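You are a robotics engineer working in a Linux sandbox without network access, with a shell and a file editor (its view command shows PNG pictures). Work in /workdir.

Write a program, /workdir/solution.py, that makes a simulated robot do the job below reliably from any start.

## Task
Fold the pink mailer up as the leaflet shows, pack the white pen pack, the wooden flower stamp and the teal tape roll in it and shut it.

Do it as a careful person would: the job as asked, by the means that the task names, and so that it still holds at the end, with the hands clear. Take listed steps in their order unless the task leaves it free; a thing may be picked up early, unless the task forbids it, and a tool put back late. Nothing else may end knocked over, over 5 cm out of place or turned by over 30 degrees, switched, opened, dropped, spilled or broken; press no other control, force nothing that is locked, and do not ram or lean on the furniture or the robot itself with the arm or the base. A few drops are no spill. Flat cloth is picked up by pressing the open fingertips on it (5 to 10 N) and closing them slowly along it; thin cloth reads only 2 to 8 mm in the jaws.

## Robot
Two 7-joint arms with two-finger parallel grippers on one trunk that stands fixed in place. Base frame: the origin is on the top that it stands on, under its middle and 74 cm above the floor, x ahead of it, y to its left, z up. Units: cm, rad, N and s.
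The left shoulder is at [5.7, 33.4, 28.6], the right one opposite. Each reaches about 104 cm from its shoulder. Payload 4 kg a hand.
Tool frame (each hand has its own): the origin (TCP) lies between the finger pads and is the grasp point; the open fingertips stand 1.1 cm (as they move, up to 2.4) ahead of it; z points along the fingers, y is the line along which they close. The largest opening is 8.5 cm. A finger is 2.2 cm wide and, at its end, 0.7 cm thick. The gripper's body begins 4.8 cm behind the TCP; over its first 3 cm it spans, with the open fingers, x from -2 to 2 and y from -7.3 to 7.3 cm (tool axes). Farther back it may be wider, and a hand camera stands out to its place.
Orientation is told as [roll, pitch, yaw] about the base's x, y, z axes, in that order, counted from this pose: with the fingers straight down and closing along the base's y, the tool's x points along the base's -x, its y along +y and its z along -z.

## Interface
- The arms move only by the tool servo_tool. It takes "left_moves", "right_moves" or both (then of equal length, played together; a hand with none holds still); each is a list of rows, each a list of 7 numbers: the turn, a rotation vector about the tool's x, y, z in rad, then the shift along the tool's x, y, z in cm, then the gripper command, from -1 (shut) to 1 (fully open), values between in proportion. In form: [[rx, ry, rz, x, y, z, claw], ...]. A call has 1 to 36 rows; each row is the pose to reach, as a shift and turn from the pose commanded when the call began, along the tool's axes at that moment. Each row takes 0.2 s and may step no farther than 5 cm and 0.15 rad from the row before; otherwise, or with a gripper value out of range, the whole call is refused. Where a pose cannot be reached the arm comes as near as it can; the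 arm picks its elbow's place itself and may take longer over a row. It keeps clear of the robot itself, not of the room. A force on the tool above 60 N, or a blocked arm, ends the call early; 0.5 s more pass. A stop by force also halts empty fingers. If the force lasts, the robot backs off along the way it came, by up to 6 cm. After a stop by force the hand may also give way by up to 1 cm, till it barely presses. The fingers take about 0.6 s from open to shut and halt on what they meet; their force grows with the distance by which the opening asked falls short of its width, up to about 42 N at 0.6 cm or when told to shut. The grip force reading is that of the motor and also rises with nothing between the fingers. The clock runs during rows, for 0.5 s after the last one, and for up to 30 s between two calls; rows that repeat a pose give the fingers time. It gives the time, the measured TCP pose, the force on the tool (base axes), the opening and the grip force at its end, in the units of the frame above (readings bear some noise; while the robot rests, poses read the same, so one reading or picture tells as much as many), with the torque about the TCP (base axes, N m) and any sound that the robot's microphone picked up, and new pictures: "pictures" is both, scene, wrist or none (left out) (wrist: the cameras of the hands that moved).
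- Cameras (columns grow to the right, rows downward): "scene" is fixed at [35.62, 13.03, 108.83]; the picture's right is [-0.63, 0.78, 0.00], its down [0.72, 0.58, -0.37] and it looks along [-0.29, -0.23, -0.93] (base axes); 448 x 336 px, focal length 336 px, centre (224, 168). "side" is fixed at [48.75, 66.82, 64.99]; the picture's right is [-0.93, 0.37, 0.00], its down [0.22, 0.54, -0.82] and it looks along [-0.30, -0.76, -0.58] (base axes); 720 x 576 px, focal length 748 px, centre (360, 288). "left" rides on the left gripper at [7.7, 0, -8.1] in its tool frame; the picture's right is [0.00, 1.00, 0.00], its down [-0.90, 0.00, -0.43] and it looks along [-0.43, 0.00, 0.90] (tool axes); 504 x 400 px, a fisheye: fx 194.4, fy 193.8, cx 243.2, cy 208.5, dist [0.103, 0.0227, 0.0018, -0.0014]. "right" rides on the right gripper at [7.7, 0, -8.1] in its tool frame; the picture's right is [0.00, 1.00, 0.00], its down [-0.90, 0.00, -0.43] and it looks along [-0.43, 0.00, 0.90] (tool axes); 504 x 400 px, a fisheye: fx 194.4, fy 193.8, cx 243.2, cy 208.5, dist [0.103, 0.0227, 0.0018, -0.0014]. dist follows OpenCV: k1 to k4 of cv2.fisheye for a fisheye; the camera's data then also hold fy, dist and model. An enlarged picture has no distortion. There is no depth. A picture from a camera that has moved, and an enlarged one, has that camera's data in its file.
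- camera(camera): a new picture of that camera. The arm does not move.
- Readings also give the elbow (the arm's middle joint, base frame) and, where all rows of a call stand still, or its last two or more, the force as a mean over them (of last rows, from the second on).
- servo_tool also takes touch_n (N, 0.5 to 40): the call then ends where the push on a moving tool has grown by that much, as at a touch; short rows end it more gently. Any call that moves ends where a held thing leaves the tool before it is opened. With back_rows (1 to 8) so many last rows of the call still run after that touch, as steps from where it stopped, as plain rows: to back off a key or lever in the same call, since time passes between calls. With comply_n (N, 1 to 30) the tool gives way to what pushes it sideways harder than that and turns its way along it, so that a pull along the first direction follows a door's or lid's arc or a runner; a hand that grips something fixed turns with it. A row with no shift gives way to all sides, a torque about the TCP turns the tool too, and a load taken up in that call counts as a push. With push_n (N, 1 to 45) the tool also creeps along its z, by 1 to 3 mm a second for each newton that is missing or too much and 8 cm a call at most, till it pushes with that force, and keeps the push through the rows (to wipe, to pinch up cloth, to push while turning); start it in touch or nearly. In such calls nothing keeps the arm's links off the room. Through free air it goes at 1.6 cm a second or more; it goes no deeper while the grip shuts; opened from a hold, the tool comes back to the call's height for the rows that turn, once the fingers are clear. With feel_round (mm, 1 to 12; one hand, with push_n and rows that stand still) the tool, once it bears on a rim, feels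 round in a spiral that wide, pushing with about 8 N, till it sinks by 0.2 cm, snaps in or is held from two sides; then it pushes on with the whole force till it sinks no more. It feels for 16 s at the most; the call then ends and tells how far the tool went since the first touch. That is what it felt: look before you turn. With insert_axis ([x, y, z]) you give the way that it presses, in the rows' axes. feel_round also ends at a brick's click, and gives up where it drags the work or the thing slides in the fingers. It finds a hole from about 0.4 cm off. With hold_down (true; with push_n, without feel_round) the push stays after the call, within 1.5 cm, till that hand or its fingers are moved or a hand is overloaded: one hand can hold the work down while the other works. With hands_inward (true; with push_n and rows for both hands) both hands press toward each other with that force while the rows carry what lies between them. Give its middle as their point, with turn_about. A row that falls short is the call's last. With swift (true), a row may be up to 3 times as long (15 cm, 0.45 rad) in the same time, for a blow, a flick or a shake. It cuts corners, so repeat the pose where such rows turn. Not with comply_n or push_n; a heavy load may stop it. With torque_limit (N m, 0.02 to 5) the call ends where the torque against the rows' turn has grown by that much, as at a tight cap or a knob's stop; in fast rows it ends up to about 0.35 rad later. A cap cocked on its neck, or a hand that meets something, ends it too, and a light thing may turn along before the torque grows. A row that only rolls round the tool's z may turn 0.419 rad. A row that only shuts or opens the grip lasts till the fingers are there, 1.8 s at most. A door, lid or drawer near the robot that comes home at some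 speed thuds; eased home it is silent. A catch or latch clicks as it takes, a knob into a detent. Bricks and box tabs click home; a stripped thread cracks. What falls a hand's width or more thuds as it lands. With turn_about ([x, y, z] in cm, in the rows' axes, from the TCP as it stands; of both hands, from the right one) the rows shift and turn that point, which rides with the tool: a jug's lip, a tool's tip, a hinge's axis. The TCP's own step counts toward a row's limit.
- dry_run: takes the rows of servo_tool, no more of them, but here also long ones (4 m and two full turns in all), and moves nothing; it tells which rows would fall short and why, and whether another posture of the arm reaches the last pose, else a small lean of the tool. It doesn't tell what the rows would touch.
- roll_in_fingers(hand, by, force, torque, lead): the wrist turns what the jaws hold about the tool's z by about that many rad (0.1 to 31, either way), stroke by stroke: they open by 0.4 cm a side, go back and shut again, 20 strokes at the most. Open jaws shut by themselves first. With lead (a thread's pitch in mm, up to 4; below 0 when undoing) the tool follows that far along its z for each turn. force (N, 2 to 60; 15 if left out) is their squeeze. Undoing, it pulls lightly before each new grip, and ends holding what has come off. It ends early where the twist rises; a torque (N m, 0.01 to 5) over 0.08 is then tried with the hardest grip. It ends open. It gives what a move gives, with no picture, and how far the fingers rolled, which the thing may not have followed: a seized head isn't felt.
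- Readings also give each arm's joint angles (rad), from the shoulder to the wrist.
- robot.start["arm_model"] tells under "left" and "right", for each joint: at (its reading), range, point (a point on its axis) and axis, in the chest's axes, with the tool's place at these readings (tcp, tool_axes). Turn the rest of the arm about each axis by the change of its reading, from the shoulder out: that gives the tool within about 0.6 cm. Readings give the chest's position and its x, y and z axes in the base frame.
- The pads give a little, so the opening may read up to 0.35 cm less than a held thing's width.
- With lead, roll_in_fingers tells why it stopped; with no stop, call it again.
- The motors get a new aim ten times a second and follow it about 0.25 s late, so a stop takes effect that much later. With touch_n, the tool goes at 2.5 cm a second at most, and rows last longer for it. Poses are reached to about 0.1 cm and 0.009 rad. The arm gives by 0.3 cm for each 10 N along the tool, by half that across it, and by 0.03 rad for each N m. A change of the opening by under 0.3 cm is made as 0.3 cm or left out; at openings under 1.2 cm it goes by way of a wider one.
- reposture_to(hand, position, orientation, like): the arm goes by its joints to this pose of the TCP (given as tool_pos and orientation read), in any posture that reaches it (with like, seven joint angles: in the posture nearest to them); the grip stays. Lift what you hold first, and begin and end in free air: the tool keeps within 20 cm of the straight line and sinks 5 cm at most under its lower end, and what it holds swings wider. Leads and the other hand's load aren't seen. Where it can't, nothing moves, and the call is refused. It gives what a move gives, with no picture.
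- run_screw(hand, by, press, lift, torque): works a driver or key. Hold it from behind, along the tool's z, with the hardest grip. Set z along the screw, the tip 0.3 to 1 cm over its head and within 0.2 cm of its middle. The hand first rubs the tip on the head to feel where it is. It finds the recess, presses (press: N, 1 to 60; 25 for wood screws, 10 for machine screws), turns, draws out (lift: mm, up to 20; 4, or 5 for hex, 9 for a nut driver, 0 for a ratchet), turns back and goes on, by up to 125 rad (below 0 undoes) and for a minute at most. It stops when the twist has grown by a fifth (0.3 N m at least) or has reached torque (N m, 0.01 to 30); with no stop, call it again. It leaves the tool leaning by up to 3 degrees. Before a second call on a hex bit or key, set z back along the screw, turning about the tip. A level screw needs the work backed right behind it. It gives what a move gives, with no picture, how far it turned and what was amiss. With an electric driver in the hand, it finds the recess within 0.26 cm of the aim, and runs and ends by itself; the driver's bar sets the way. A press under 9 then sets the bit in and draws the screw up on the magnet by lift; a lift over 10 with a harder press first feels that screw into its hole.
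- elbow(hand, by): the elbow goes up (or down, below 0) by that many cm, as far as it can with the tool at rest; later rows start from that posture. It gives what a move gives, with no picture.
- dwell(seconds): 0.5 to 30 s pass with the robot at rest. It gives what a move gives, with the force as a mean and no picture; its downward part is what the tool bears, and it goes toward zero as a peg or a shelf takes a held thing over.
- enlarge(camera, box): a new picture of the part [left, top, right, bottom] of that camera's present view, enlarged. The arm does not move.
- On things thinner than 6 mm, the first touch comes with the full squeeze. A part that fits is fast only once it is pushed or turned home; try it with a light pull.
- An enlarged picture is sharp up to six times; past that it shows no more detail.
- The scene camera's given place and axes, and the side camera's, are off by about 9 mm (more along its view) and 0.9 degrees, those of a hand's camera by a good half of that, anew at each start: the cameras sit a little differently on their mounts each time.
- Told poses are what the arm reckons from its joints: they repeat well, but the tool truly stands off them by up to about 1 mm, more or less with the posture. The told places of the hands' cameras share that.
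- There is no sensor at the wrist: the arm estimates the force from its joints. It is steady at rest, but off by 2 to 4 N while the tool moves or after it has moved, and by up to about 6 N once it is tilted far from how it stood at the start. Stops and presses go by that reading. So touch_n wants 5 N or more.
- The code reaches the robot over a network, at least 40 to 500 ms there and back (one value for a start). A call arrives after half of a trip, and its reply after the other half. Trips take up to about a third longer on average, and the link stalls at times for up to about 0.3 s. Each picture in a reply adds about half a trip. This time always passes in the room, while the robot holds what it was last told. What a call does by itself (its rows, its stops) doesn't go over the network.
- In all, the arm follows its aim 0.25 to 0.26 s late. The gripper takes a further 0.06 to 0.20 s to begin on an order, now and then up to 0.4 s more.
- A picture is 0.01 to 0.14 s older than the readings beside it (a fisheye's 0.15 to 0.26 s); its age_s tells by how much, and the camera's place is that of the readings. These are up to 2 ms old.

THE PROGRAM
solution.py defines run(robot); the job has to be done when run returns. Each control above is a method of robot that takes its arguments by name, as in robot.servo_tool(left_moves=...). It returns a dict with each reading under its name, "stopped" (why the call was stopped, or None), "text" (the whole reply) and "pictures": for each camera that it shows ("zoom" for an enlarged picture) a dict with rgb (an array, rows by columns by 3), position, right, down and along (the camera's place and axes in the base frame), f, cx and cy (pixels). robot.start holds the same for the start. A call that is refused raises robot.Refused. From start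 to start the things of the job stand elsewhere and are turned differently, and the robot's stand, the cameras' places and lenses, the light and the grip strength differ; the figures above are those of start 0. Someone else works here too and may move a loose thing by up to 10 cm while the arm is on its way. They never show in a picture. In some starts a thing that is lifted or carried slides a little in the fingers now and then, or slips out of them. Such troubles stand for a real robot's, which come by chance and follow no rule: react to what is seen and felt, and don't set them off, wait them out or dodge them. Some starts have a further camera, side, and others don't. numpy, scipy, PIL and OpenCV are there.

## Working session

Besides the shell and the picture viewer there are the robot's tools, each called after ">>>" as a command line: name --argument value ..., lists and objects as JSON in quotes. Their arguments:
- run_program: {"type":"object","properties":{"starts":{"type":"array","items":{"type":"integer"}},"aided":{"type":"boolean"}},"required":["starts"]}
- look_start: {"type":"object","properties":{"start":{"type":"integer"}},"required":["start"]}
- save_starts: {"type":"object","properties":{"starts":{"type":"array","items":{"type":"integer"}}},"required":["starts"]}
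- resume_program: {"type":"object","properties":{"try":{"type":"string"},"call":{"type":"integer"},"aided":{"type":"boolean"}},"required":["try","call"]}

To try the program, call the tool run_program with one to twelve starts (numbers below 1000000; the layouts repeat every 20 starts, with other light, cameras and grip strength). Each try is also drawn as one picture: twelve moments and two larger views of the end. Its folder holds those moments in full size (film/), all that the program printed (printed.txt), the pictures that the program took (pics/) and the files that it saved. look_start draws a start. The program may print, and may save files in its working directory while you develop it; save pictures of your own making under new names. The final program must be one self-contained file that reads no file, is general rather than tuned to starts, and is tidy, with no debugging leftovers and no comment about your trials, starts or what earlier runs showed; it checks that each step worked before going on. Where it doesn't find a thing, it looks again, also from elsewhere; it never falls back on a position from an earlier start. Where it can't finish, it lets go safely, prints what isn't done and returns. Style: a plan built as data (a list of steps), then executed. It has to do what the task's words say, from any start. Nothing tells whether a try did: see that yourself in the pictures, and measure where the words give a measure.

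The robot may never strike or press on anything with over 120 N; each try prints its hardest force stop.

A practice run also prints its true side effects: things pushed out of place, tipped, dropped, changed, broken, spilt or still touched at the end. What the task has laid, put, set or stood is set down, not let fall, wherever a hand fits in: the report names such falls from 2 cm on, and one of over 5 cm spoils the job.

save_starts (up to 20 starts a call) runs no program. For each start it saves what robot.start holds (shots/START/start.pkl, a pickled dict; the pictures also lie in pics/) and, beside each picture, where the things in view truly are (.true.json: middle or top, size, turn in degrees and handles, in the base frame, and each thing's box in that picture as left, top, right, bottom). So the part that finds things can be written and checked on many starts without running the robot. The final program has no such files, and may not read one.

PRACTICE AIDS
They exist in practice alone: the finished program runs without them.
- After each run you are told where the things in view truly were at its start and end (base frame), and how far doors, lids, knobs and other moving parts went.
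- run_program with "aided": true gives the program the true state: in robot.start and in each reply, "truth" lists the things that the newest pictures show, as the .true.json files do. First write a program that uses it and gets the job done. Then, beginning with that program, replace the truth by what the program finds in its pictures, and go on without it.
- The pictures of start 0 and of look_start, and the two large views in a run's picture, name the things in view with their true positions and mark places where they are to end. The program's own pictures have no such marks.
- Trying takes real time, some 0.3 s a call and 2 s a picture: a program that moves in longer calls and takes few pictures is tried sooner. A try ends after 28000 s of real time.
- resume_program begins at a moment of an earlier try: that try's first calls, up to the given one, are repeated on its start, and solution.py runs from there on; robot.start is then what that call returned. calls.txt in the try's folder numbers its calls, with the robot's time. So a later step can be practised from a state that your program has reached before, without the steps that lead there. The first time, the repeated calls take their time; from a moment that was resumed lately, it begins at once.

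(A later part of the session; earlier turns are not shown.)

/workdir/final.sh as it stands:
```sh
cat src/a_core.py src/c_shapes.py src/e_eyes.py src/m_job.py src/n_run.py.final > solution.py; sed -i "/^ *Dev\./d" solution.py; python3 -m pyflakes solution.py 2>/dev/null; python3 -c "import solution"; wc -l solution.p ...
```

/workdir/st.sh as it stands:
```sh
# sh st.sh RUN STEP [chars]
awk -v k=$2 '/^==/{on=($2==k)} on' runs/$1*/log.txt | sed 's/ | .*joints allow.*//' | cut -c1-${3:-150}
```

>>> run_program --starts '[21400,8147,32421,109568,502,503,512,515]' --aided true

```text
start 21400: the program ran to its end; ended at 643 s after 470 calls; force stops 0; side effects: none; picture: runs/084_start21400/film.png
truly, at the start (base frame, cm): pink mailer middle [10.1, -16.1, 0.2], turned 94.0 degrees; white pen pack middle [5.1, 19.5, 1.8], turned 92.0 degrees; pink mailer inside top [9.7, -16.2, 0.3], turned 94.0 degrees; wooden flower stamp middle [18.0, 17.9, 1.8], turned -178.0 degrees; teal tape roll middle [25.5, 21.7, 1.7], turned 92.0 degrees; pink mailer front wall middle [18.8, -15.5, 0.2], turned to -0.0 degrees (shut 90.0, open 0.0); pink mailer right front ear middle [17.9, -4.3, 0.2], turned to -0.0 degrees (shut 90.0, open 0.0); pink mailer left front ear middle [19.5, -26.8, 0.2], turned to -0.0 degrees (shut 90.0, open 0.0); pink mailer right outer wall middle [9.1, -3.2, 0.2], turned to -0.0 degrees (shut 90.0, open 0.0); pink mailer left outer wall middle [11.0, -29.1, 0.2], turned to -0.0 degrees (shut 90.0, open 0.0); pink mailer right wall top middle [8.8, 0.8, 0.2], turned to 0.0 degrees (shut 90.0, open 0.0)
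truly, at the end (base frame, cm): pink mailer middle [26.1, -7.9, 0.2], turned 103.0 degrees; white pen pack middle [28.0, -7.4, 1.2], turned 13.0 degrees; wooden flower stamp middle [22.9, -5.2, 1.2], turned -167.0 degrees; teal tape roll middle [24.2, -11.9, 1.1], turned 81.0 degrees; pink mailer right wall top middle [24.1, 0.9, 7.5], turned to 86.4 degrees (shut 90.0, open 0.0); pink mailer right front ear middle [26.9, 1.5, 3.7], turned to 89.5 degrees (shut 90.0, open 0.0); pink mailer right lid wing middle [24.1, 0.1, 4.6], turned to 89.2 degrees (shut 90.0, open 0.0); pink mailer right outer wall middle [24.0, 1.2, 3.8], turned to 89.6 degrees (shut 90.0, open 0.0); pink mailer right inner wall middle [24.2, 0.5, 3.9], turned to 93.0 degrees (shut 90.0, open 0.0); pink mailer left wall top middle [28.2, -16.7, 7.4], turned to 92.6 degrees (shut 90.0, open 0.0); pink mailer lid middle [26.1, -7.9, 7.3], turned to 90.8 degrees (shut 90.0, open 0.0); pink mailer front wall middle [31.2, -6.7, 3.8], turned to 89.3 degrees (shut 90.0, open 0.0); pink mailer tuck flap middle [30.9, -6.8, 3.8], turned to 88.9 degrees (shut 90.0, open 0.0); pink mailer left front ear middle [31.0, -16.0, 3.7], turned to 89.5 degrees (shut 90.0, open 0.0); pink mailer left outer wall middle [28.3, -17.0, 3.8], turned to 89.6 degrees (shut 90.0, open 0.0); pink mailer left lid wing middle [27.8, -15.9, 4.6], turned to 90.2 degrees (shut 90.0, open 0.0)
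truly, parts that move: pink mailer front wall turns from 90 (shut) to 0 (open) degrees: -0 at the start, -7.2 to 90.4 on the way, 89.3 at the end; pink mailer right front ear turns from 90 (shut) to 0 (open) degrees: -0 at the start, -0 to 158.2 on the way, 89.5 at the end; pink mailer left front ear turns from 90 (shut) to 0 (open) degrees: -0 at the start, -0.1 to 158.3 on the way, 89.5 at the end; pink mailer right outer wall turns from 90 (shut) to 0 (open) degrees: -0 at the start, -0 to 90.4 on the way, 89.6 at the end; pink mailer left outer wall turns from 90 (shut) to 0 (open) degrees: -0 at the start, -0 to 90.4 on the way, 89.6 at the end; pink mailer right wall top turns from 90 (shut) to 0 (open) degrees: 0 at the start, 0 to 92.3 on the way, 86.4 at the end; pink mailer left wall top turns from 90 (shut) to 0 (open) degrees: 0 at the start, 0 to 98.7 on the way, 92.6 at the end; pink mailer left inner wall turns from 90 (shut) to 0 (open) degrees: 0 at the start, 0 to 109.8 on the way, 86.9 at the end

start 8147: the program ran to its end; ended at 556 s after 474 calls; force stops 0; side effects: none; picture: runs/084_start8147/film.png
truly, at the start (base frame, cm): pink mailer middle [22.4, -19.7, 0.2], turned 72.0 degrees; white pen pack middle [9.0, 14.7, 1.8], turned 95.0 degrees; pink mailer inside top [22.0, -19.5, 0.3], turned 72.0 degrees; wooden flower stamp middle [21.9, 14.0, 1.8], turned -175.0 degrees; teal tape roll middle [29.3, 18.2, 1.7], turned 95.0 degrees; pink mailer front wall middle [30.7, -22.3, 0.2], turned to -0.0 degrees (shut 90.0, open 0.0); pink mailer left front ear middle [27.2, -33.0, 0.2], turned to -0.0 degrees (shut 90.0, open 0.0); pink mailer right front ear middle [34.0, -11.5, 0.2], turned to -0.0 degrees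 (shut 90.0, open 0.0); pink mailer right inner wall middle [28.6, 0.2, 0.2], turned to 0.0 degrees (shut 90.0, open 0.0); pink mailer right wall top middle [27.5, -3.5, 0.2], turned to 0.0 degrees (shut 90.0, open 0.0); order board middle [17.0, 15.5, 0.5], turned 95.0 degrees; pink mailer left outer wall middle [18.4, -32.1, 0.2], turned to -0.0 degrees (shut 90.0, open 0.0); pink mailer right outer wall middle [26.3, -7.3, 0.2], turned to -0.0 degrees (shut 90.0, open 0.0); pink mailer left wall top middle [17.2, -35.9, 0.2], turned to 0.0 degrees (shut 90.0, open 0.0); pink mailer left inner wall middle [16.1, -39.6, 0.2], turned to 0.0 degrees (shut 90.0, open 0.0)
truly, at the end (base frame, cm): pink mailer middle [26.0, -7.8, 0.2], turned 104.0 degrees; white pen pack middle [27.9, -7.5, 1.2], turned -166.0 degrees; wooden flower stamp middle [22.7, -5.2, 1.2], turned -166.0 degrees; teal tape roll middle [24.4, -11.8, 1.1], turned 103.0 degrees; pink mailer right wall top middle [23.8, 0.9, 7.5], turned to 86.1 degrees (shut 90.0, open 0.0); pink mailer right front ear middle [26.6, 1.6, 3.7], turned to 89.5 degrees (shut 90.0, open 0.0); pink mailer right lid wing middle [23.8, 0.1, 4.6], turned to 89.8 degrees (shut 90.0, open 0.0); pink mailer right outer wall middle [23.7, 1.2, 3.8], turned to 89.6 degrees (shut 90.0, open 0.0); pink mailer right inner wall middle [23.9, 0.5, 3.9], turned to 93.3 degrees (shut 90.0, open 0.0); pink mailer lid middle [26.0, -7.8, 7.3], turned to 90.6 degrees (shut 90.0, open 0.0); pink mailer left wall top middle [28.2, -16.6, 7.4], turned to 92.5 degrees (shut 90.0, open 0.0); pink mailer tuck flap middle [30.8, -6.6, 3.9], turned to 89.1 degrees (shut 90.0, open 0.0); pink mailer front wall middle [31.0, -6.6, 3.8], turned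 to 89.3 degrees (shut 90.0, open 0.0); pink mailer left front ear middle [31.0, -15.8, 3.7], turned to 89.8 degrees (shut 90.0, open 0.0); order board middle [17.0, 15.5, 0.5], turned 95.0 degrees; pink mailer left outer wall middle [28.3, -16.9, 3.8], turned to 89.6 degrees (shut 90.0, open 0.0)
truly, parts that move: pink mailer front wall turns from 90 (shut) to 0 (open) degrees: -0 at the start, -7.2 to 90.4 on the way, 89.3 at the end; pink mailer left front ear turns from 90 (shut) to 0 (open) degrees: -0 at the start, -0 to 157.4 on the way, 89.8 at the end; pink mailer right front ear turns from 90 (shut) to 0 (open) degrees: -0 at the start, -0 to 159.5 on the way, 89.5 at the end; pink mailer right inner wall turns from 90 (shut) to 0 (open) degrees: 0 at the start, 0 to 109.6 on the way, 93.3 at the end; pink mailer right wall top turns from 90 (shut) to 0 (open) degrees: 0 at the start, 0 to 92.1 on the way, 86.1 at the end; pink mailer left outer wall turns from 90 (shut) to 0 (open) degrees: -0 at the start, -0 to 90.4 on the way, 89.6 at the end; pink mailer right outer wall turns from 90 (shut) to 0 (open) degrees: -0 at the start, -0.2 to 90.4 on the way, 89.6 at the end; pink mailer left wall top turns from 90 (shut) to 0 (open) degrees: 0 at the start, 0 to 99.3 on the way, 92.5 at the end

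start 32421: the program ran to its end; ended at 624 s after 498 calls; force stops 0; side effects: none; picture: runs/084_start32421/film.png
truly, at the start (base frame, cm): pink mailer middle [24.4, -22.8, 0.2], turned 100.0 degrees; white pen pack middle [8.0, 16.2, 1.8], turned 82.0 degrees; pink mailer inside top [24.0, -22.9, 0.3], turned 100.0 degrees; wooden flower stamp middle [20.4, 12.4, 1.8], turned 172.0 degrees; teal tape roll middle [28.5, 14.7, 1.7], turned 82.0 degrees; pink mailer right front ear middle [31.0, -10.2, 0.2], turned to -0.0 degrees (shut 90.0, open 0.0); pink mailer left front ear middle [34.9, -32.4, 0.2], turned to -0.0 degrees (shut 90.0, open 0.0); pink mailer front wall middle [33.1, -21.3, 0.2], turned to -0.0 degrees (shut 90.0, open 0.0); pink mailer left outer wall middle [26.7, -35.6, 0.2], turned to -0.0 degrees (shut 90.0, open 0.0); pink mailer left wall top middle [27.4, -39.5, 0.2], turned to 0.0 degrees (shut 90.0, open 0.0); pink mailer right inner wall middle [20.8, -2.2, 0.2], turned to 0.0 degrees (shut 90.0, open 0.0); pink mailer right wall top middle [21.5, -6.1, 0.2], turned to 0.0 degrees (shut 90.0, open 0.0); pink mailer left inner wall middle [28.0, -43.4, 0.2], turned to 0.0 degrees (shut 90.0, open 0.0); pink mailer right outer wall middle [22.2, -10.0, 0.2], turned to -0.0 degrees (shut 90.0, open 0.0); pink mailer left back ear middle [17.9, -35.4, 0.2], turned to 0.0 degrees (shut 90.0, open 0.0); pink mailer back wall middle [15.7, -24.3, 0.2], turned to -0.0 degrees (shut 90.0, open 0.0)
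truly, at the end (base frame, cm): pink mailer middle [26.1, -7.8, 0.2], turned 104.0 degrees; white pen pack middle [27.8, -7.2, 1.2], turned 14.0 degrees; pink mailer inside top [25.7, -7.9, 0.3], turned 104.0 degrees; wooden flower stamp middle [22.8, -5.6, 1.2], turned -166.0 degrees; teal tape roll middle [24.6, -12.2, 1.9], turned 86.0 degrees; pink mailer right wall top middle [23.9, 0.9, 7.5], turned to 85.8 degrees (shut 90.0, open 0.0); pink mailer right front ear middle [26.7, 1.6, 3.7], turned to 89.5 degrees (shut 90.0, open 0.0); pink mailer right lid wing middle [23.9, 0.1, 4.6], turned to 89.7 degrees (shut 90.0, open 0.0); pink mailer right outer wall middle [23.8, 1.2, 3.8], turned to 89.6 degrees (shut 90.0, open 0.0); pink mailer right inner wall middle [24.0, 0.5, 3.9], turned to 93.6 degrees (shut 90.0, open 0.0); pink mailer right back ear middle [21.1, 0.2, 3.6], turned to 89.5 degrees (shut 90.0, open 0.0); pink mailer left wall top middle [28.2, -16.6, 7.4], turned to 92.2 degrees (shut 90.0, open 0.0); pink mailer lid middle [26.0, -7.8, 7.3], turned to 90.5 degrees (shut 90.0, open 0.0); pink mailer tuck flap middle [30.8, -6.7, 3.9], turned to 89.1 degrees (shut 90.0, open 0.0); pink mailer front wall middle [31.1, -6.6, 3.8], turned to 89.3 degrees (shut 90.0, open 0.0); pink mailer left front ear middle [31.1, -15.9, 3.7], turned to 89.5 degrees (shut 90.0, open 0.0)
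truly, parts that move: pink mailer right front ear turns from 90 (shut) to 0 (open) degrees: -0 at the start, -0 to 161.4 on the way, 89.5 at the end; pink mailer left front ear turns from 90 (shut) to 0 (open) degrees: -0 at the start, -0.1 to 156.7 on the way, 89.5 at the end; pink mailer front wall turns from 90 (shut) to 0 (open) degrees: -0 at the start, -6.5 to 90.5 on the way, 89.3 at the end; pink mailer left outer wall turns from 90 (shut) to 0 (open) degrees: -0 at the start, -0 to 90.3 on the way, 89.6 at the end; pink mailer left wall top turns from 90 (shut) to 0 (open) degrees: 0 at the start, 0 to 98 on the way, 92.2 at the end; pink mailer right inner wall turns from 90 (shut) to 0 (open) degrees: 0 at the start, 0 to 109.7 on the way, 93.6 at the end; pink mailer right wall top turns from 90 (shut) to 0 (open) degrees: 0 at the start, 0 to 93.7 on the way, 85.8 at the end; pink mailer left inner wall turns from 90 (shut) to 0 (open) degrees: 0 at the start, 0 to 109.7 on the way, 87.2 at the end

start 109568: the program ran to its end; ended at 578 s after 472 calls; force stops 0; side effects: none; picture: runs/084_start109568/film.png
truly, at the start (base frame, cm): pink mailer middle [13.0, -16.6, 0.2], turned 125.0 degrees; white pen pack middle [2.1, 18.0, 1.8], turned 95.0 degrees; pink mailer inside top [12.7, -16.8, 0.3], turned 125.0 degrees; wooden flower stamp middle [15.1, 17.2, 1.8], turned -175.0 degrees; teal tape roll middle [22.4, 21.4, 1.7], turned 95.0 degrees; pink mailer left front ear middle [26.6, -20.9, 0.2], turned to -0.0 degrees (shut 90.0, open 0.0); pink mailer left inner wall middle [25.0, -33.7, 0.2], turned to 0.0 degrees (shut 90.0, open 0.0); pink mailer left wall top middle [22.8, -30.5, 0.2], turned to 0.0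 degrees (shut 90.0, open 0.0); pink mailer front wall middle [20.2, -11.6, 0.2], turned to -0.0 degrees (shut 90.0, open 0.0); pink mailer left outer wall middle [20.5, -27.3, 0.2], turned to -0.0 degrees (shut 90.0, open 0.0)
truly, at the end (base frame, cm): pink mailer middle [26.1, -7.9, 0.2], turned 104.0 degrees; white pen pack middle [27.9, -7.4, 1.2], turned -166.0 degrees; pink mailer inside top [25.7, -8.0, 0.3], turned 104.0 degrees; wooden flower stamp middle [22.8, -5.4, 1.2], turned -167.0 degrees; teal tape roll middle [24.3, -12.0, 1.1], turned 110.0 degrees; pink mailer right wall top middle [24.0, 0.8, 7.5], turned to 83.7 degrees (shut 90.0, open 0.0); pink mailer right front ear middle [26.8, 1.5, 3.7], turned to 89.5 degrees (shut 90.0, open 0.0); pink mailer right lid wing middle [24.0, 0.0, 4.7], turned to 89.9 degrees (shut 90.0, open 0.0); pink mailer right outer wall middle [23.9, 1.1, 3.8], turned to 89.7 degrees (shut 90.0, open 0.0); pink mailer right inner wall middle [24.1, 0.4, 4.0], turned to 95.7 degrees (shut 90.0, open 0.0); pink mailer right back ear middle [21.2, 0.1, 3.6], turned to 89.5 degrees (shut 90.0, open 0.0); pink mailer left wall top middle [28.3, -16.7, 7.4], turned to 92.6 degrees (shut 90.0, open 0.0); pink mailer lid middle [26.1, -8.0, 7.4], turned to 90.2 degrees (shut 90.0, open 0.0); pink mailer tuck flap middle [30.9, -6.8, 4.0], turned to 89.5 degrees (shut 90.0, open 0.0); pink mailer front wall middle [31.2, -6.7, 3.8], turned to 89.3 degrees (shut 90.0, open 0.0); pink mailer left front ear middle [31.1, -16.0, 3.7], turned to 89.6 degrees (shut 90.0, open 0.0)
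truly, parts that move: pink mailer left front ear turns from 90 (shut) to 0 (open) degrees: -0 at the start, -0.1 to 156.4 on the way, 89.6 at the end; pink mailer left inner wall turns from 90 (shut) to 0 (open) degrees: 0 at the start, 0 to 107 on the way, 86.8 at the end; pink mailer left wall top turns from 90 (shut) to 0 (open) degrees: 0 at the start, 0 to 98.8 on the way, 92.6 at the end; pink mailer front wall turns from 90 (shut) to 0 (open) degrees: -0 at the start, -7.5 to 91 on the way, 89.3 at the end; pink mailer left outer wall turns from 90 (shut) to 0 (open) degrees: -0 at the start, -0 to 90.4 on the way, 89.6 at the end; pink mailer left back ear turns from 90 (shut) to 0 (open) degrees: 0 at the start, -28 to 164 on the way, 89.7 at the end; pink mailer back wall turns from 90 (shut) to 0 (open) degrees: -0 at the start, -0 to 147.4 on the way, 91 at the end; pink mailer right front ear turns from 90 (shut) to 0 (open) degrees: -0 at the start, -0 to 158.4 on the way, 89.5 at the end

start 502: the program ran to its end; ended at 685 s after 471 calls; force stops 0; side effects: none; picture: runs/084_start502/film.png
truly, at the start (base frame, cm): pink mailer middle [22.9, -7.5, 0.2], turned 24.0 degrees; white pen pack middle [39.6, 27.8, 1.8], turned 35.0 degrees; pink mailer inside top [22.7, -7.1, 0.3], turned 24.0 degrees; wooden flower stamp middle [45.2, 16.2, 1.8], turned 125.0 degrees; teal tape roll middle [52.4, 11.8, 1.7], turned 35.0 degrees; pink mailer right front ear middle [36.7, -10.8, 0.2], turned to -0.0 degrees (shut 90.0, open 0.0); pink mailer right inner wall middle [41.9, 1.0, 0.2], turned to 0.0 degrees (shut 90.0, open 0.0); pink mailer right wall top middle [38.4, -0.6, 0.2], turned to 0.0 degrees (shut 90.0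, open 0.0); pink mailer right outer wall middle [34.7, -2.2, 0.2], turned to -0.0 degrees (shut 90.0, open 0.0); order board middle [44.1, 21.3, 0.5], turned 35.0 degrees; pink mailer front wall middle [26.5, -15.5, 0.2], turned to -0.0 degrees (shut 90.0, open 0.0); pink mailer right lid wing middle [25.7, 12.8, 0.2], turned to 0.0 degrees (shut 90.0, open 0.0); pink mailer right back ear middle [29.6, 5.0, 0.2], turned to 0.0 degrees (shut 90.0, open 0.0); yellow t-shirt middle [26.4, 45.8, 2.2], its own corners (two of the hem, then the upper outer ends) [[31.6, 43.9, 0.3], [25.7, 45.6, 0.2], [28.4, 52.4, 0.1], [21.4, 34.5, 0.1]], the middle of its top edge [20.7, 46.5, 0.2], 22% lying open; pink mailer lid middle [15.7, 8.4, 0.2], turned to -0.0 degrees (shut 90.0, open 0.0); pink mailer tuck flap middle [12.4, 16.0, 0.2], turned to -0.0 degrees (shut 90.0, open 0.0)
truly, at the end (base frame, cm): pink mailer middle [26.0, -7.9, 0.2], turned 104.0 degrees; white pen pack middle [27.8, -7.7, 1.2], turned 14.0 degrees; pink mailer inside top [25.6, -8.0, 0.3], turned 104.0 degrees; wooden flower stamp middle [22.7, -5.3, 1.2], turned -167.0 degrees; teal tape roll middle [24.3, -12.0, 1.1], turned 19.0 degrees; pink mailer right wall top middle [23.9, 0.9, 7.5], turned to 88.3 degrees (shut 90.0, open 0.0); pink mailer right front ear middle [26.7, 1.5, 3.7], turned to 89.5 degrees (shut 90.0, open 0.0); pink mailer right lid wing middle [23.9, 0.0, 4.6], turned to 91.2 degrees (shut 90.0, open 0.0); pink mailer right outer wall middle [23.8, 1.2, 3.8], turned to 89.6 degrees (shut 90.0, open 0.0); pink mailer right inner wall middle [24.0, 0.5, 3.9], turned to 91.2 degrees (shut 90.0, open 0.0); pink mailer right back ear middle [21.2, 0.2, 3.6], turned to 89.5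 degrees (shut 90.0, open 0.0); pink mailer left wall top middle [28.2, -16.7, 7.4], turned to 93.0 degrees (shut 90.0, open 0.0); pink mailer lid middle [26.0, -7.9, 7.3], turned to 91.0 degrees (shut 90.0, open 0.0); pink mailer front wall middle [31.1, -6.7, 3.8], turned to 89.3 degrees (shut 90.0, open 0.0); pink mailer tuck flap middle [30.8, -6.7, 3.8], turned to 88.6 degrees (shut 90.0, open 0.0); pink mailer left front ear middle [31.0, -16.0, 3.7], turned to 89.5 degrees (shut 90.0, open 0.0)
truly, parts that move: pink mailer right front ear turns from 90 (shut) to 0 (open) degrees: -0 at the start, -0 to 158.3 on the way, 89.5 at the end; pink mailer right inner wall turns from 90 (shut) to 0 (open) degrees: 0 at the start, -0.1 to 108.4 on the way, 91.2 at the end; pink mailer right wall top turns from 90 (shut) to 0 (open) degrees: 0 at the start, -0.1 to 96.1 on the way, 88.3 at the end; pink mailer right outer wall turns from 90 (shut) to 0 (open) degrees: -0 at the start, -0 to 90.4 on the way, 89.6 at the end; pink mailer front wall turns from 90 (shut) to 0 (open) degrees: -0 at the start, -6.5 to 90.4 on the way, 89.3 at the end; pink mailer right lid wing turns from 90 (shut) to 0 (open) degrees: 0 at the start, 0 to 157.4 on the way, 91.2 at the end; pink mailer right back ear turns from 90 (shut) to 0 (open) degrees: 0 at the start, -28.8 to 157.3 on the way, 89.5 at the end; pink mailer lid turns from 90 (shut) to 0 (open) degrees: -0 at the start, -28 to 91 on the way, 91 at the end

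start 503: the program ran to its end; ended at 713 s after 516 calls; force stops 0; side effects: none; picture: runs/084_start503/film.png
truly, at the start (base frame, cm): pink mailer middle [14.6, -15.4, 0.2], turned 54.0 degrees; white pen pack middle [1.2, 18.6, 1.8], turned 92.0 degrees; pink mailer inside top [14.2, -15.1, 0.3], turned 54.0 degrees; wooden flower stamp middle [14.1, 17.2, 1.8], turned -178.0 degrees; teal tape roll middle [21.6, 21.0, 1.7], turned 92.0 degrees; pink mailer right front ear middle [28.2, -11.3, 0.2], turned to -0.0 degrees (shut 90.0, open 0.0); pink mailer front wall middle [21.7, -20.5, 0.2], turned to -0.0 degrees (shut 90.0, open 0.0); pink mailer right wall top middle [24.5, -1.6, 0.2], turned to 0.0 degrees (shut 90.0, open 0.0); pink mailer right outer wall middle [22.2, -4.8, 0.2], turned to -0.0 degrees (shut 90.0, open 0.0); pink mailer right inner wall middle [26.8, 1.6, 0.2], turned to 0.0 degrees (shut 90.0, open 0.0); pink mailer left front ear middle [15.0, -29.6, 0.2], turned to -0.0 degrees (shut 90.0, open 0.0); pink mailer right back ear middle [14.1, -1.2, 0.2], turned to 0.0 degrees (shut 90.0, open 0.0)
truly, at the end (base frame, cm): pink mailer middle [25.9, -7.8, 0.2], turned 103.0 degrees; white pen pack middle [27.6, -7.5, 1.2], turned -167.0 degrees; pink mailer inside top [25.5, -7.9, 0.3], turned 103.0 degrees; wooden flower stamp middle [22.4, -5.1, 1.2], turned -167.0 degrees; teal tape roll middle [23.9, -11.8, 1.1], turned 123.0 degrees; pink mailer right wall top middle [23.9, 1.0, 7.5], turned to 86.3 degrees (shut 90.0, open 0.0); pink mailer right front ear middle [26.7, 1.6, 3.7], turned to 89.5 degrees (shut 90.0, open 0.0); pink mailer right lid wing middle [23.9, 0.1, 4.6], turned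 to 90.2 degrees (shut 90.0, open 0.0); pink mailer right outer wall middle [23.8, 1.3, 3.8], turned to 89.6 degrees (shut 90.0, open 0.0); pink mailer right inner wall middle [24.0, 0.6, 3.9], turned to 93.2 degrees (shut 90.0, open 0.0); pink mailer right back ear middle [21.2, 0.3, 3.6], turned to 89.5 degrees (shut 90.0, open 0.0); pink mailer lid middle [25.9, -7.8, 7.3], turned to 90.6 degrees (shut 90.0, open 0.0); pink mailer left wall top middle [28.0, -16.6, 7.4], turned to 92.4 degrees (shut 90.0, open 0.0); pink mailer tuck flap middle [30.7, -6.7, 3.9], turned to 89.1 degrees (shut 90.0, open 0.0); pink mailer front wall middle [31.0, -6.7, 3.8], turned to 89.4 degrees (shut 90.0, open 0.0); pink mailer left front ear middle [30.8, -15.9, 3.7], turned to 89.8 degrees (shut 90.0, open 0.0)
truly, parts that move: pink mailer right front ear turns from 90 (shut) to 0 (open) degrees: -0 at the start, -0 to 159.2 on the way, 89.5 at the end; pink mailer front wall turns from 90 (shut) to 0 (open) degrees: -0 at the start, -6.8 to 90.6 on the way, 89.4 at the end; pink mailer right wall top turns from 90 (shut) to 0 (open) degrees: 0 at the start, 0 to 92 on the way, 86.3 at the end; pink mailer right outer wall turns from 90 (shut) to 0 (open) degrees: -0 at the start, -0.1 to 90.4 on the way, 89.6 at the end; pink mailer right inner wall turns from 90 (shut) to 0 (open) degrees: 0 at the start, 0 to 108.8 on the way, 93.2 at the end; pink mailer left front ear turns from 90 (shut) to 0 (open) degrees: -0 at the start, -0.1 to 158.2 on the way, 89.8 at the end; pink mailer right back ear turns from 90 (shut) to 0 (open) degrees: 0 at the start, -33.2 to 154.7 on the way, 89.5 at the end; pink mailer left outer wall turns from 90 (shut) to 0 (open) degrees: -0 at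 the start, -0 to 90.4 on the way, 89.7 at the end

start 512: the program ran to its end; ended at 614 s after 471 calls; force stops 0; side effects: none; picture: runs/084_start512/film.png
truly, at the start (base frame, cm): pink mailer middle [19.4, -5.6, 0.2], turned 23.0 degrees; white pen pack middle [58.1, 21.6, 1.8], turned -109.0 degrees; pink mailer inside top [19.2, -5.2, 0.3], turned 23.0 degrees; wooden flower stamp middle [46.7, 27.8, 1.8], turned -19.0 degrees; teal tape roll middle [38.3, 27.0, 1.7], turned -109.0 degrees; pink mailer right front ear middle [33.1, -9.1, 0.2], turned to -0.0 degrees (shut 90.0, open 0.0); pink mailer right wall top middle [35.0, 1.1, 0.2], turned to 0.0 degrees (shut 90.0, open 0.0); pink mailer right outer wall middle [31.3, -0.5, 0.2], turned to -0.0 degrees (shut 90.0, open 0.0); pink mailer right inner wall middle [38.5, 2.6, 0.2], turned to 0.0 degrees (shut 90.0, open 0.0); yellow t-shirt middle [26.4, 45.8, 2.2], its own corners (two of the hem, then the upper outer ends) [[31.6, 43.9, 0.3], [25.7, 45.6, 0.2], [28.4, 52.4, 0.1], [21.4, 34.5, 0.1]], the middle of its top edge [20.7, 46.5, 0.2], 22% lying open; order board middle [50.5, 24.3, 0.5], turned -109.0 degrees; pink mailer right back ear middle [26.3, 6.8, 0.2], turned to 0.0 degrees (shut 90.0, open 0.0); pink mailer front wall middle [22.8, -13.7, 0.2], turned to -0.0 degrees (shut 90.0, open 0.0); pink mailer back wall middle [15.9, 2.5, 0.2], turned to -0.0 degrees (shut 90.0, open 0.0); pink mailer right lid wing middle [22.5, 14.6, 0.2], turned to 0.0 degrees (shut 90.0, open 0.0); pink mailer left front ear middle [12.4, -18.0, 0.2], turned to -0.0 degrees (shut 90.0, open 0.0)
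truly, at the end (base frame, cm): pink mailer middle [26.1, -8.1, 0.2], turned 104.0 degrees; white pen pack middle [27.9, -7.8, 1.2], turned -166.0 degrees; pink mailer inside top [25.7, -8.2, 0.3], turned 104.0 degrees; wooden flower stamp middle [22.6, -5.5, 1.2], turned 14.0 degrees; teal tape roll middle [24.4, -12.1, 1.1], turned -144.0 degrees; pink mailer right wall top middle [23.9, 0.6, 7.5], turned to 85.4 degrees (shut 90.0, open 0.0); pink mailer right front ear middle [26.8, 1.3, 3.7], turned to 89.5 degrees (shut 90.0, open 0.0); pink mailer right lid wing middle [23.9, -0.2, 4.6], turned to 89.2 degrees (shut 90.0, open 0.0); pink mailer right outer wall middle [23.9, 1.0, 3.8], turned to 89.6 degrees (shut 90.0, open 0.0); pink mailer right inner wall middle [24.0, 0.3, 3.9], turned to 94.0 degrees (shut 90.0, open 0.0); pink mailer right back ear middle [21.2, -0.1, 3.6], turned to 89.5 degrees (shut 90.0, open 0.0); pink mailer left wall top middle [28.3, -16.9, 7.4], turned to 93.4 degrees (shut 90.0, open 0.0); pink mailer lid middle [26.1, -8.1, 7.3], turned to 90.4 degrees (shut 90.0, open 0.0); pink mailer left front ear middle [31.2, -16.1, 3.7], turned to 89.5 degrees (shut 90.0, open 0.0); pink mailer tuck flap middle [30.9, -6.9, 3.9], turned to 89.3 degrees (shut 90.0, open 0.0); pink mailer front wall middle [31.2, -6.8, 3.8], turned to 89.3 degrees (shut 90.0, open 0.0)
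truly, parts that move: pink mailer right front ear turns from 90 (shut) to 0 (open) degrees: -0 at the start, -0 to 156 on the way, 89.5 at the end; pink mailer right wall top turns from 90 (shut) to 0 (open) degrees: 0 at the start, 0 to 92 on the way, 85.4 at the end; pink mailer right outer wall turns from 90 (shut) to 0 (open) degrees: -0 at the start, -0.1 to 90.3 on the way, 89.6 at the end; pink mailer right inner wall turns from 90 (shut) to 0 (open) degrees: 0 at the start, 0 to 109.8 on the way, 94 at the end; pink mailer right back ear turns from 90 (shut) to 0 (open) degrees: 0 at the start, -28.2 to 155.3 on the way, 89.5 at the end; pink mailer front wall turns from 90 (shut) to 0 (open) degrees: -0 at the start, -7.4 to 90.2 on the way, 89.3 at the end; pink mailer back wall turns from 90 (shut) to 0 (open) degrees: -0 at the start, -0 to 147.4 on the way, 91 at the end; pink mailer right lid wing turns from 90 (shut) to 0 (open) degrees: 0 at the start, 0 to 153.3 on the way, 89.2 at the end

start 515: the program ran to its end; ended at 635 s after 502 calls; force stops 0; side effects: none; picture: runs/084_start515/film.png
truly, at the start (base frame, cm): pink mailer middle [24.4, -12.3, 0.2], turned 27.0 degrees; white pen pack middle [39.1, 27.5, 1.8], turned 50.0 degrees; pink mailer inside top [24.2, -11.9, 0.3], turned 27.0 degrees; wooden flower stamp middle [47.7, 17.8, 1.8], turned 140.0 degrees; teal tape roll middle [55.8, 15.6, 1.7], turned 50.0 degrees; pink mailer right front ear middle [38.3, -14.9, 0.2], turned to -0.0 degrees (shut 90.0, open 0.0); pink mailer right wall top middle [39.5, -4.6, 0.2], turned to 0.0 degrees (shut 90.0, open 0.0); pink mailer right inner wall middle [43.0, -2.9, 0.2], turned to 0.0 degrees (shut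 90.0, open 0.0); pink mailer right outer wall middle [36.0, -6.4, 0.2], turned to -0.0 degrees (shut 90.0, open 0.0); order board middle [45.2, 22.4, 0.5], turned 50.0 degrees; pink mailer front wall middle [28.3, -20.1, 0.2], turned to -0.0 degrees (shut 90.0, open 0.0); pink mailer right back ear middle [30.5, 0.5, 0.2], turned to 0.0 degrees (shut 90.0, open 0.0); pink mailer right lid wing middle [26.2, 8.1, 0.2], turned to 0.0 degrees (shut 90.0, open 0.0); yellow t-shirt middle [26.4, 45.8, 2.2], its own corners (two of the hem, then the upper outer ends) [[31.6, 43.9, 0.3], [25.7, 45.6, 0.2], [28.4, 52.4, 0.1], [21.4, 34.5, 0.1]], the middle of its top edge [20.7, 46.5, 0.2], 22% lying open; pink mailer back wall middle [20.4, -4.4, 0.2], turned to -0.0 degrees (shut 90.0, open 0.0); pink mailer left front ear middle [18.2, -25.1, 0.2], turned to -0.0 degrees (shut 90.0, open 0.0)
truly, at the end (base frame, cm): pink mailer middle [26.2, -8.0, 0.2], turned 104.0 degrees; white pen pack middle [28.0, -7.4, 1.2], turned 14.0 degrees; pink mailer inside top [25.8, -8.1, 0.3], turned 104.0 degrees; wooden flower stamp middle [22.7, -5.6, 1.2], turned -166.0 degrees; teal tape roll middle [24.5, -12.1, 1.1], turned 38.0 degrees; pink mailer right wall top middle [24.0, 0.7, 7.5], turned to 87.1 degrees (shut 90.0, open 0.0); pink mailer right front ear middle [26.8, 1.4, 3.7], turned to 89.5 degrees (shut 90.0, open 0.0); pink mailer right lid wing middle [24.0, -0.1, 4.7], turned to 89.3 degrees (shut 90.0, open 0.0); pink mailer right outer wall middle [23.9, 1.1, 3.8], turned to 89.6 degrees (shut 90.0, open 0.0); pink mailer right inner wall middle [24.1, 0.4, 3.9], turned to 92.3 degrees (shut 90.0, open 0.0); pink mailer right back ear middle [21.3, 0.0, 3.6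], turned to 89.5 degrees (shut 90.0, open 0.0); pink mailer left wall top middle [28.4, -16.8, 7.4], turned to 91.8 degrees (shut 90.0, open 0.0); pink mailer lid middle [26.1, -8.0, 7.4], turned to 90.0 degrees (shut 90.0, open 0.0); pink mailer tuck flap middle [30.9, -6.8, 4.0], turned to 89.6 degrees (shut 90.0, open 0.0); pink mailer left front ear middle [31.2, -16.0, 3.7], turned to 89.5 degrees (shut 90.0, open 0.0); pink mailer front wall middle [31.2, -6.8, 3.8], turned to 89.3 degrees (shut 90.0, open 0.0)
truly, parts that move: pink mailer right front ear turns from 90 (shut) to 0 (open) degrees: -0 at the start, -0 to 158.7 on the way, 89.5 at the end; pink mailer right wall top turns from 90 (shut) to 0 (open) degrees: 0 at the start, 0 to 94.3 on the way, 87.1 at the end; pink mailer right inner wall turns from 90 (shut) to 0 (open) degrees: 0 at the start, 0 to 107.7 on the way, 92.3 at the end; pink mailer right outer wall turns from 90 (shut) to 0 (open) degrees: -0 at the start, -0 to 90.4 on the way, 89.6 at the end; pink mailer front wall turns from 90 (shut) to 0 (open) degrees: -0 at the start, -7.1 to 90.6 on the way, 89.3 at the end; pink mailer right back ear turns from 90 (shut) to 0 (open) degrees: 0 at the start, -31.5 to 154.5 on the way, 89.5 at the end; pink mailer right lid wing turns from 90 (shut) to 0 (open) degrees: 0 at the start, 0 to 155.3 on the way, 89.3 at the end; pink mailer back wall turns from 90 (shut) to 0 (open) degrees: -0 at the start, -0 to 148.1 on the way, 91 at the end
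```

```bash
cd /workdir && sh final.sh && for d in runs/084_*; do echo "$d $(grep see $d/log.txt | grep -o "[lr]lw=[0-9~/?]*" | tr '\n' ' ')"; grep -E "RETRY|FAIL|EVENT.*(slid|moved)" $d/log.txt | cut -c1-110; done
```

```text
1331 solution.py
runs/084_start109568 llw=89~1/90 rlw=89~1/90 
EVENT #294 pen moved [0.8 0.1 0. ] to z 1.2 yaw -2 tilt 0 hand 4 off
EVENT #329 flower slid [0.18 0.04 0.38] tilt 15
runs/084_start21400 llw=90~1/90 rlw=89~1/89 
EVENT #291 pen moved [1.  0.1 0. ] to z 1.2 yaw -1 tilt 0 hand 4 off
runs/084_start32421 llw=86~1/88 rlw=91~1/90 
RETRY Trying again: the ear stands out | left joints allow a turn about the tool's z of: [4.538, -4.538]
EVENT #274 pen moved [ 2.3 -2.   0. ] to z 1.8 yaw 0 tilt 0 hand 10 off
EVENT #317 pen moved [0.6 0.  0. ] to z 1.2 yaw -2 tilt 0 hand 4 off
EVENT #387 tape moved [-0.2  0.5  0. ] to z 1.7 yaw 1 tilt 0 hand 2 off
EVENT #403 tape slid [-0.21 -0.07 -0.3 ] tilt 28
runs/084_start502 llw=89~0/88 rlw=92~0/91 
EVENT #267 pen slid [0.08 0.05 0.41] tilt 19
EVENT #275 pen slid [-0.05 -0.05 -0.26] tilt 13
EVENT #291 pen moved [ 0.6  0.  -0.1] to z 1.2 yaw 0 tilt 0 hand 4 off
runs/084_start503 llw=89~1/90 rlw=88~1/90 
EVENT #262 pen slid [2.47 0.08 3.61] tilt 46
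EVENT #264 pink moved [-7.  -0.6  0. ] hand 18 off
RETRY Trying again: the white pen pack is not to be seen in the fingers | right joints allow a turn about the 
EVENT #272 pen slid [-2.26 -0.09 -2.21] tilt 10
EVENT #273 pen slid [-0.46 -0.   -0.89] tilt 0
EVENT #337 pen moved [ 0.6  0.  -0.1] to z 1.2 yaw -2 tilt 0 hand 4 off
runs/084_start512 llw=91~0/91 rlw=87~0/88 
EVENT #286 pen moved [0.8 0.1 0. ] to z 1.2 yaw 3 tilt 0 hand 4 off
runs/084_start515 llw=89~0/90 rlw=89~0/89 
EVENT #287 pen moved [0.8 0.1 0. ] to z 1.2 yaw 2 tilt 0 hand 4 off
RETRY Trying again: stopped in row 9 (left hand): the held thing left the tool; the commanded pose is now the 
runs/084_start8147 llw=90~0/90 rlw=90~1/90 
EVENT #286 pen moved [0.8 0.  0. ] to z 1.2 yaw -3 tilt 0 hand 4 off
EVENT #345 tape moved [-0.7 -0.2  0. ] to z 1.7 yaw 1 tilt 0 hand 7 off
EVENT #346 tape moved [-1.1 -0.3  0. ] to z 1.7 yaw 0 tilt 1 hand 7 off
EVENT #347 tape moved [-2.9 -0.9  0. ] to z 1.7 yaw 4 tilt 0 hand 8 off
EVENT #348 tape moved [-0.9 -0.2  0. ] to z 1.7 yaw 3 tilt 0 hand 9 off
EVENT #349 tape moved [-1.7 -0.5  0. ] to z 1.7 yaw 1 tilt 0 hand 7 off
```

```bash
cd /workdir && sh st.sh 084_start32421 18 150 | tail -22; grep INBOX runs/084_*/log.txt | grep "INBOX tape" | cut -c10-190; grep -B4 -A3 RETRY runs/084_start515/log.txt | cut -c1-130
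```

```text
#373 484s L(22.3,-8.1,20.9|8.5) F(-1,0,3) d(0.1,-0.0,0|0) 
#374 487s rep left 0.02 
  spot#379 tape r12 c=1.4 err(-0.4,0.3,-0.6,0)
  spot#383 tape r12 c=1.1 err(-0.5,0.3,-0.6,0)
#384 492s L(25.6,-4.2,3.3|6.4) F(-4,1,2) d(0.1,-0.0,-0|0) fw=90 low-
#385 495s L(25.6,-4.3,1.2|6.4) F(-1,1,3) d(0.1,-0.0,-0|0)  >> stopped in row 10 (left hand): the force on the tool changed by as much as was asked; th
#386 496s L(25.7,-4.3,2.0|6.4) F(-2,2,1) d(0.1,-0.0,-0|0) 
EVENT #387 tape moved [-0.2  0.5  0. ] to z 1.7 yaw 1 tilt 0 hand 2 off
#387 497s L(25.7,-4.2,1.5|4.1) F(-2,2,1) d(0.1,-0.0,-0|0) 
#389 498s L(25.7,-4.3,4.6|4.1) F(-3,3,0) d(0.1,-0.0,-0|0) 
  see#393 n=356 0.4s err(0.00,-0.15,0.1)
  see#400 n=333 0.4s err(0.06,-0.16,-0.2)
  held left slid -0.20 err [ 0.41 -0.09 -0.07]
#402 508s L(-3.4,2.7,3.8|4.1) F(-3,2,1) d(0.2,0.0,0|0) bw=89 lbe=90 liw=87 low=90 l=-3 rfe- row- rwt-
EVENT #403 tape slid [-0.21 -0.07 -0.3 ] tilt 28
#403 510s L(-3.6,2.7,1.6|4.1) F(-5,2,7) d(0.2,0.0,0|0) 
#404 511s L(-3.5,2.7,1.8|5.0) F(-3,1,2) d(0.2,0.0,0|0) 
#405 513s L(-3.4,-3.1,11.5|5.0) F(-2,2,1) d(0.2,0.0,0|0) rwt=87 rbe- riw-
  see#409 n=328 0.4s err(0.07,-0.16,-0.1)
  INBOX tape pen[ 0.21 -1.93  0.35] a0 t0 flower[2.88 2.62 0.3 ] a0 t0 tape[-3.78  2.4   1.1 ] a74 t25
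  spot#410 tape r2 c=0.1 err(0.0,0.7,-0.8,0)
#411 516s L(21.9,-7.4,20.1|5.0) F(-3,1,0) d(0.2,0.1,0|0) rbe=90 rfe=90 riw=92 row=90 bw- fw- lbe- liw- l-
start109568/log.txt:  INBOX tape pen[ 0.1  -1.82  0.35] a-0 t0 flower[3.31 2.66 0.3 ] a-0 t0 tape[-3.53  2.7   0.3 ] a-83 t0
start21400/log.txt:  INBOX tape pen[-0.01 -2.01  0.35] a0 t0 flower[3.28 2.58 0.3 ] a0 t0 tape[-3.54  2.78  0.3 ] a67 t0
start32421/log.txt:  INBOX tape pen[ 0.21 -1.93  0.35] a0 t0 flower[2.88 2.62 0.3 ] a0 t0 tape[-3.78  2.4   1.1 ] a74 t25
start502/log.txt:  INBOX tape pen[-0.16 -1.79  0.35] a-0 t0 flower[3.34 2.61 0.3 ] a-0 t0 tape[-3.58  2.63  0.3 ] a6 t0
start503/log.txt:  INBOX tape pen[ 0.   -1.8   0.35] a0 t0 flower[3.5 2.9 0.3] a0 t0 tape[-3.4  2.8  0.3] a-70 t0
start512/log.txt:  INBOX tape pen[-0.12 -1.9   0.35] a0 t0 flower[3.34 2.73 0.3 ] a0 t0 tape[-3.42  2.61  0.3 ] a21 t0
start515/log.txt:  INBOX tape pen[ 0.11 -1.92  0.35] a0 t0 flower[3.3  2.78 0.3 ] a-1 t0 tape[-3.55  2.67  0.3 ] a24 t0
start8147/log.txt:  INBOX tape pen[-0.21 -1.89  0.35] a-0 t0 flower[3.3  2.56 0.3 ] a-0 t0 tape[-3.55  2.5   0.3 ] a89 t0
#315 436s L(26.6,-24.0,4.6|5.0) F(-0,1,-1) d(0.0,-0.0,0|0) rwt=88 riw-
  see#319 n=514 0.4s err(-0.07,-0.03,-0.3)
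EVENT #321 flower let go [ -9.5 -17.  -12.3] to z 0.9 yaw 32 tilt 0 hand 14 off
#321 441s L(4.6,-9.1,10.6|4.2) F(-1,-1,-1) d(0.0,-0.1,0|0) bw=89 l=-3 rbe=90 riw=91 lbe- liw- low- >> heard: thud | stopped in row
RETRY Trying again: stopped in row 9 (left hand): the held thing left the tool; the commanded pose is now the measured one | left 
#322 442s L(3.4,-10.4,15.3|4.2) F(-2,0,0) d(0.0,-0.1,0|0) bw-
#323 445s L(22.8,-7.5,20.0|4.2) F(-1,-1,1) d(0.0,-0.1,0|0) low=90 fw- l-
#324 448s rep left 0.02 
```

```bash
cd /workdir && sh final.sh && python3 -m pyflakes solution.py; awk 'length>120' solution.py | wc -l; grep -nE "Dev|truth|open\(|pickle|log\(" solution.py | grep -v "np.log"; cp solution.py v/final3.py; diff v/final2.py solution.py | grep -c '^[<>]'
```

```text
1331 solution.py
0
19
python3.13: No module named pyflakes
```

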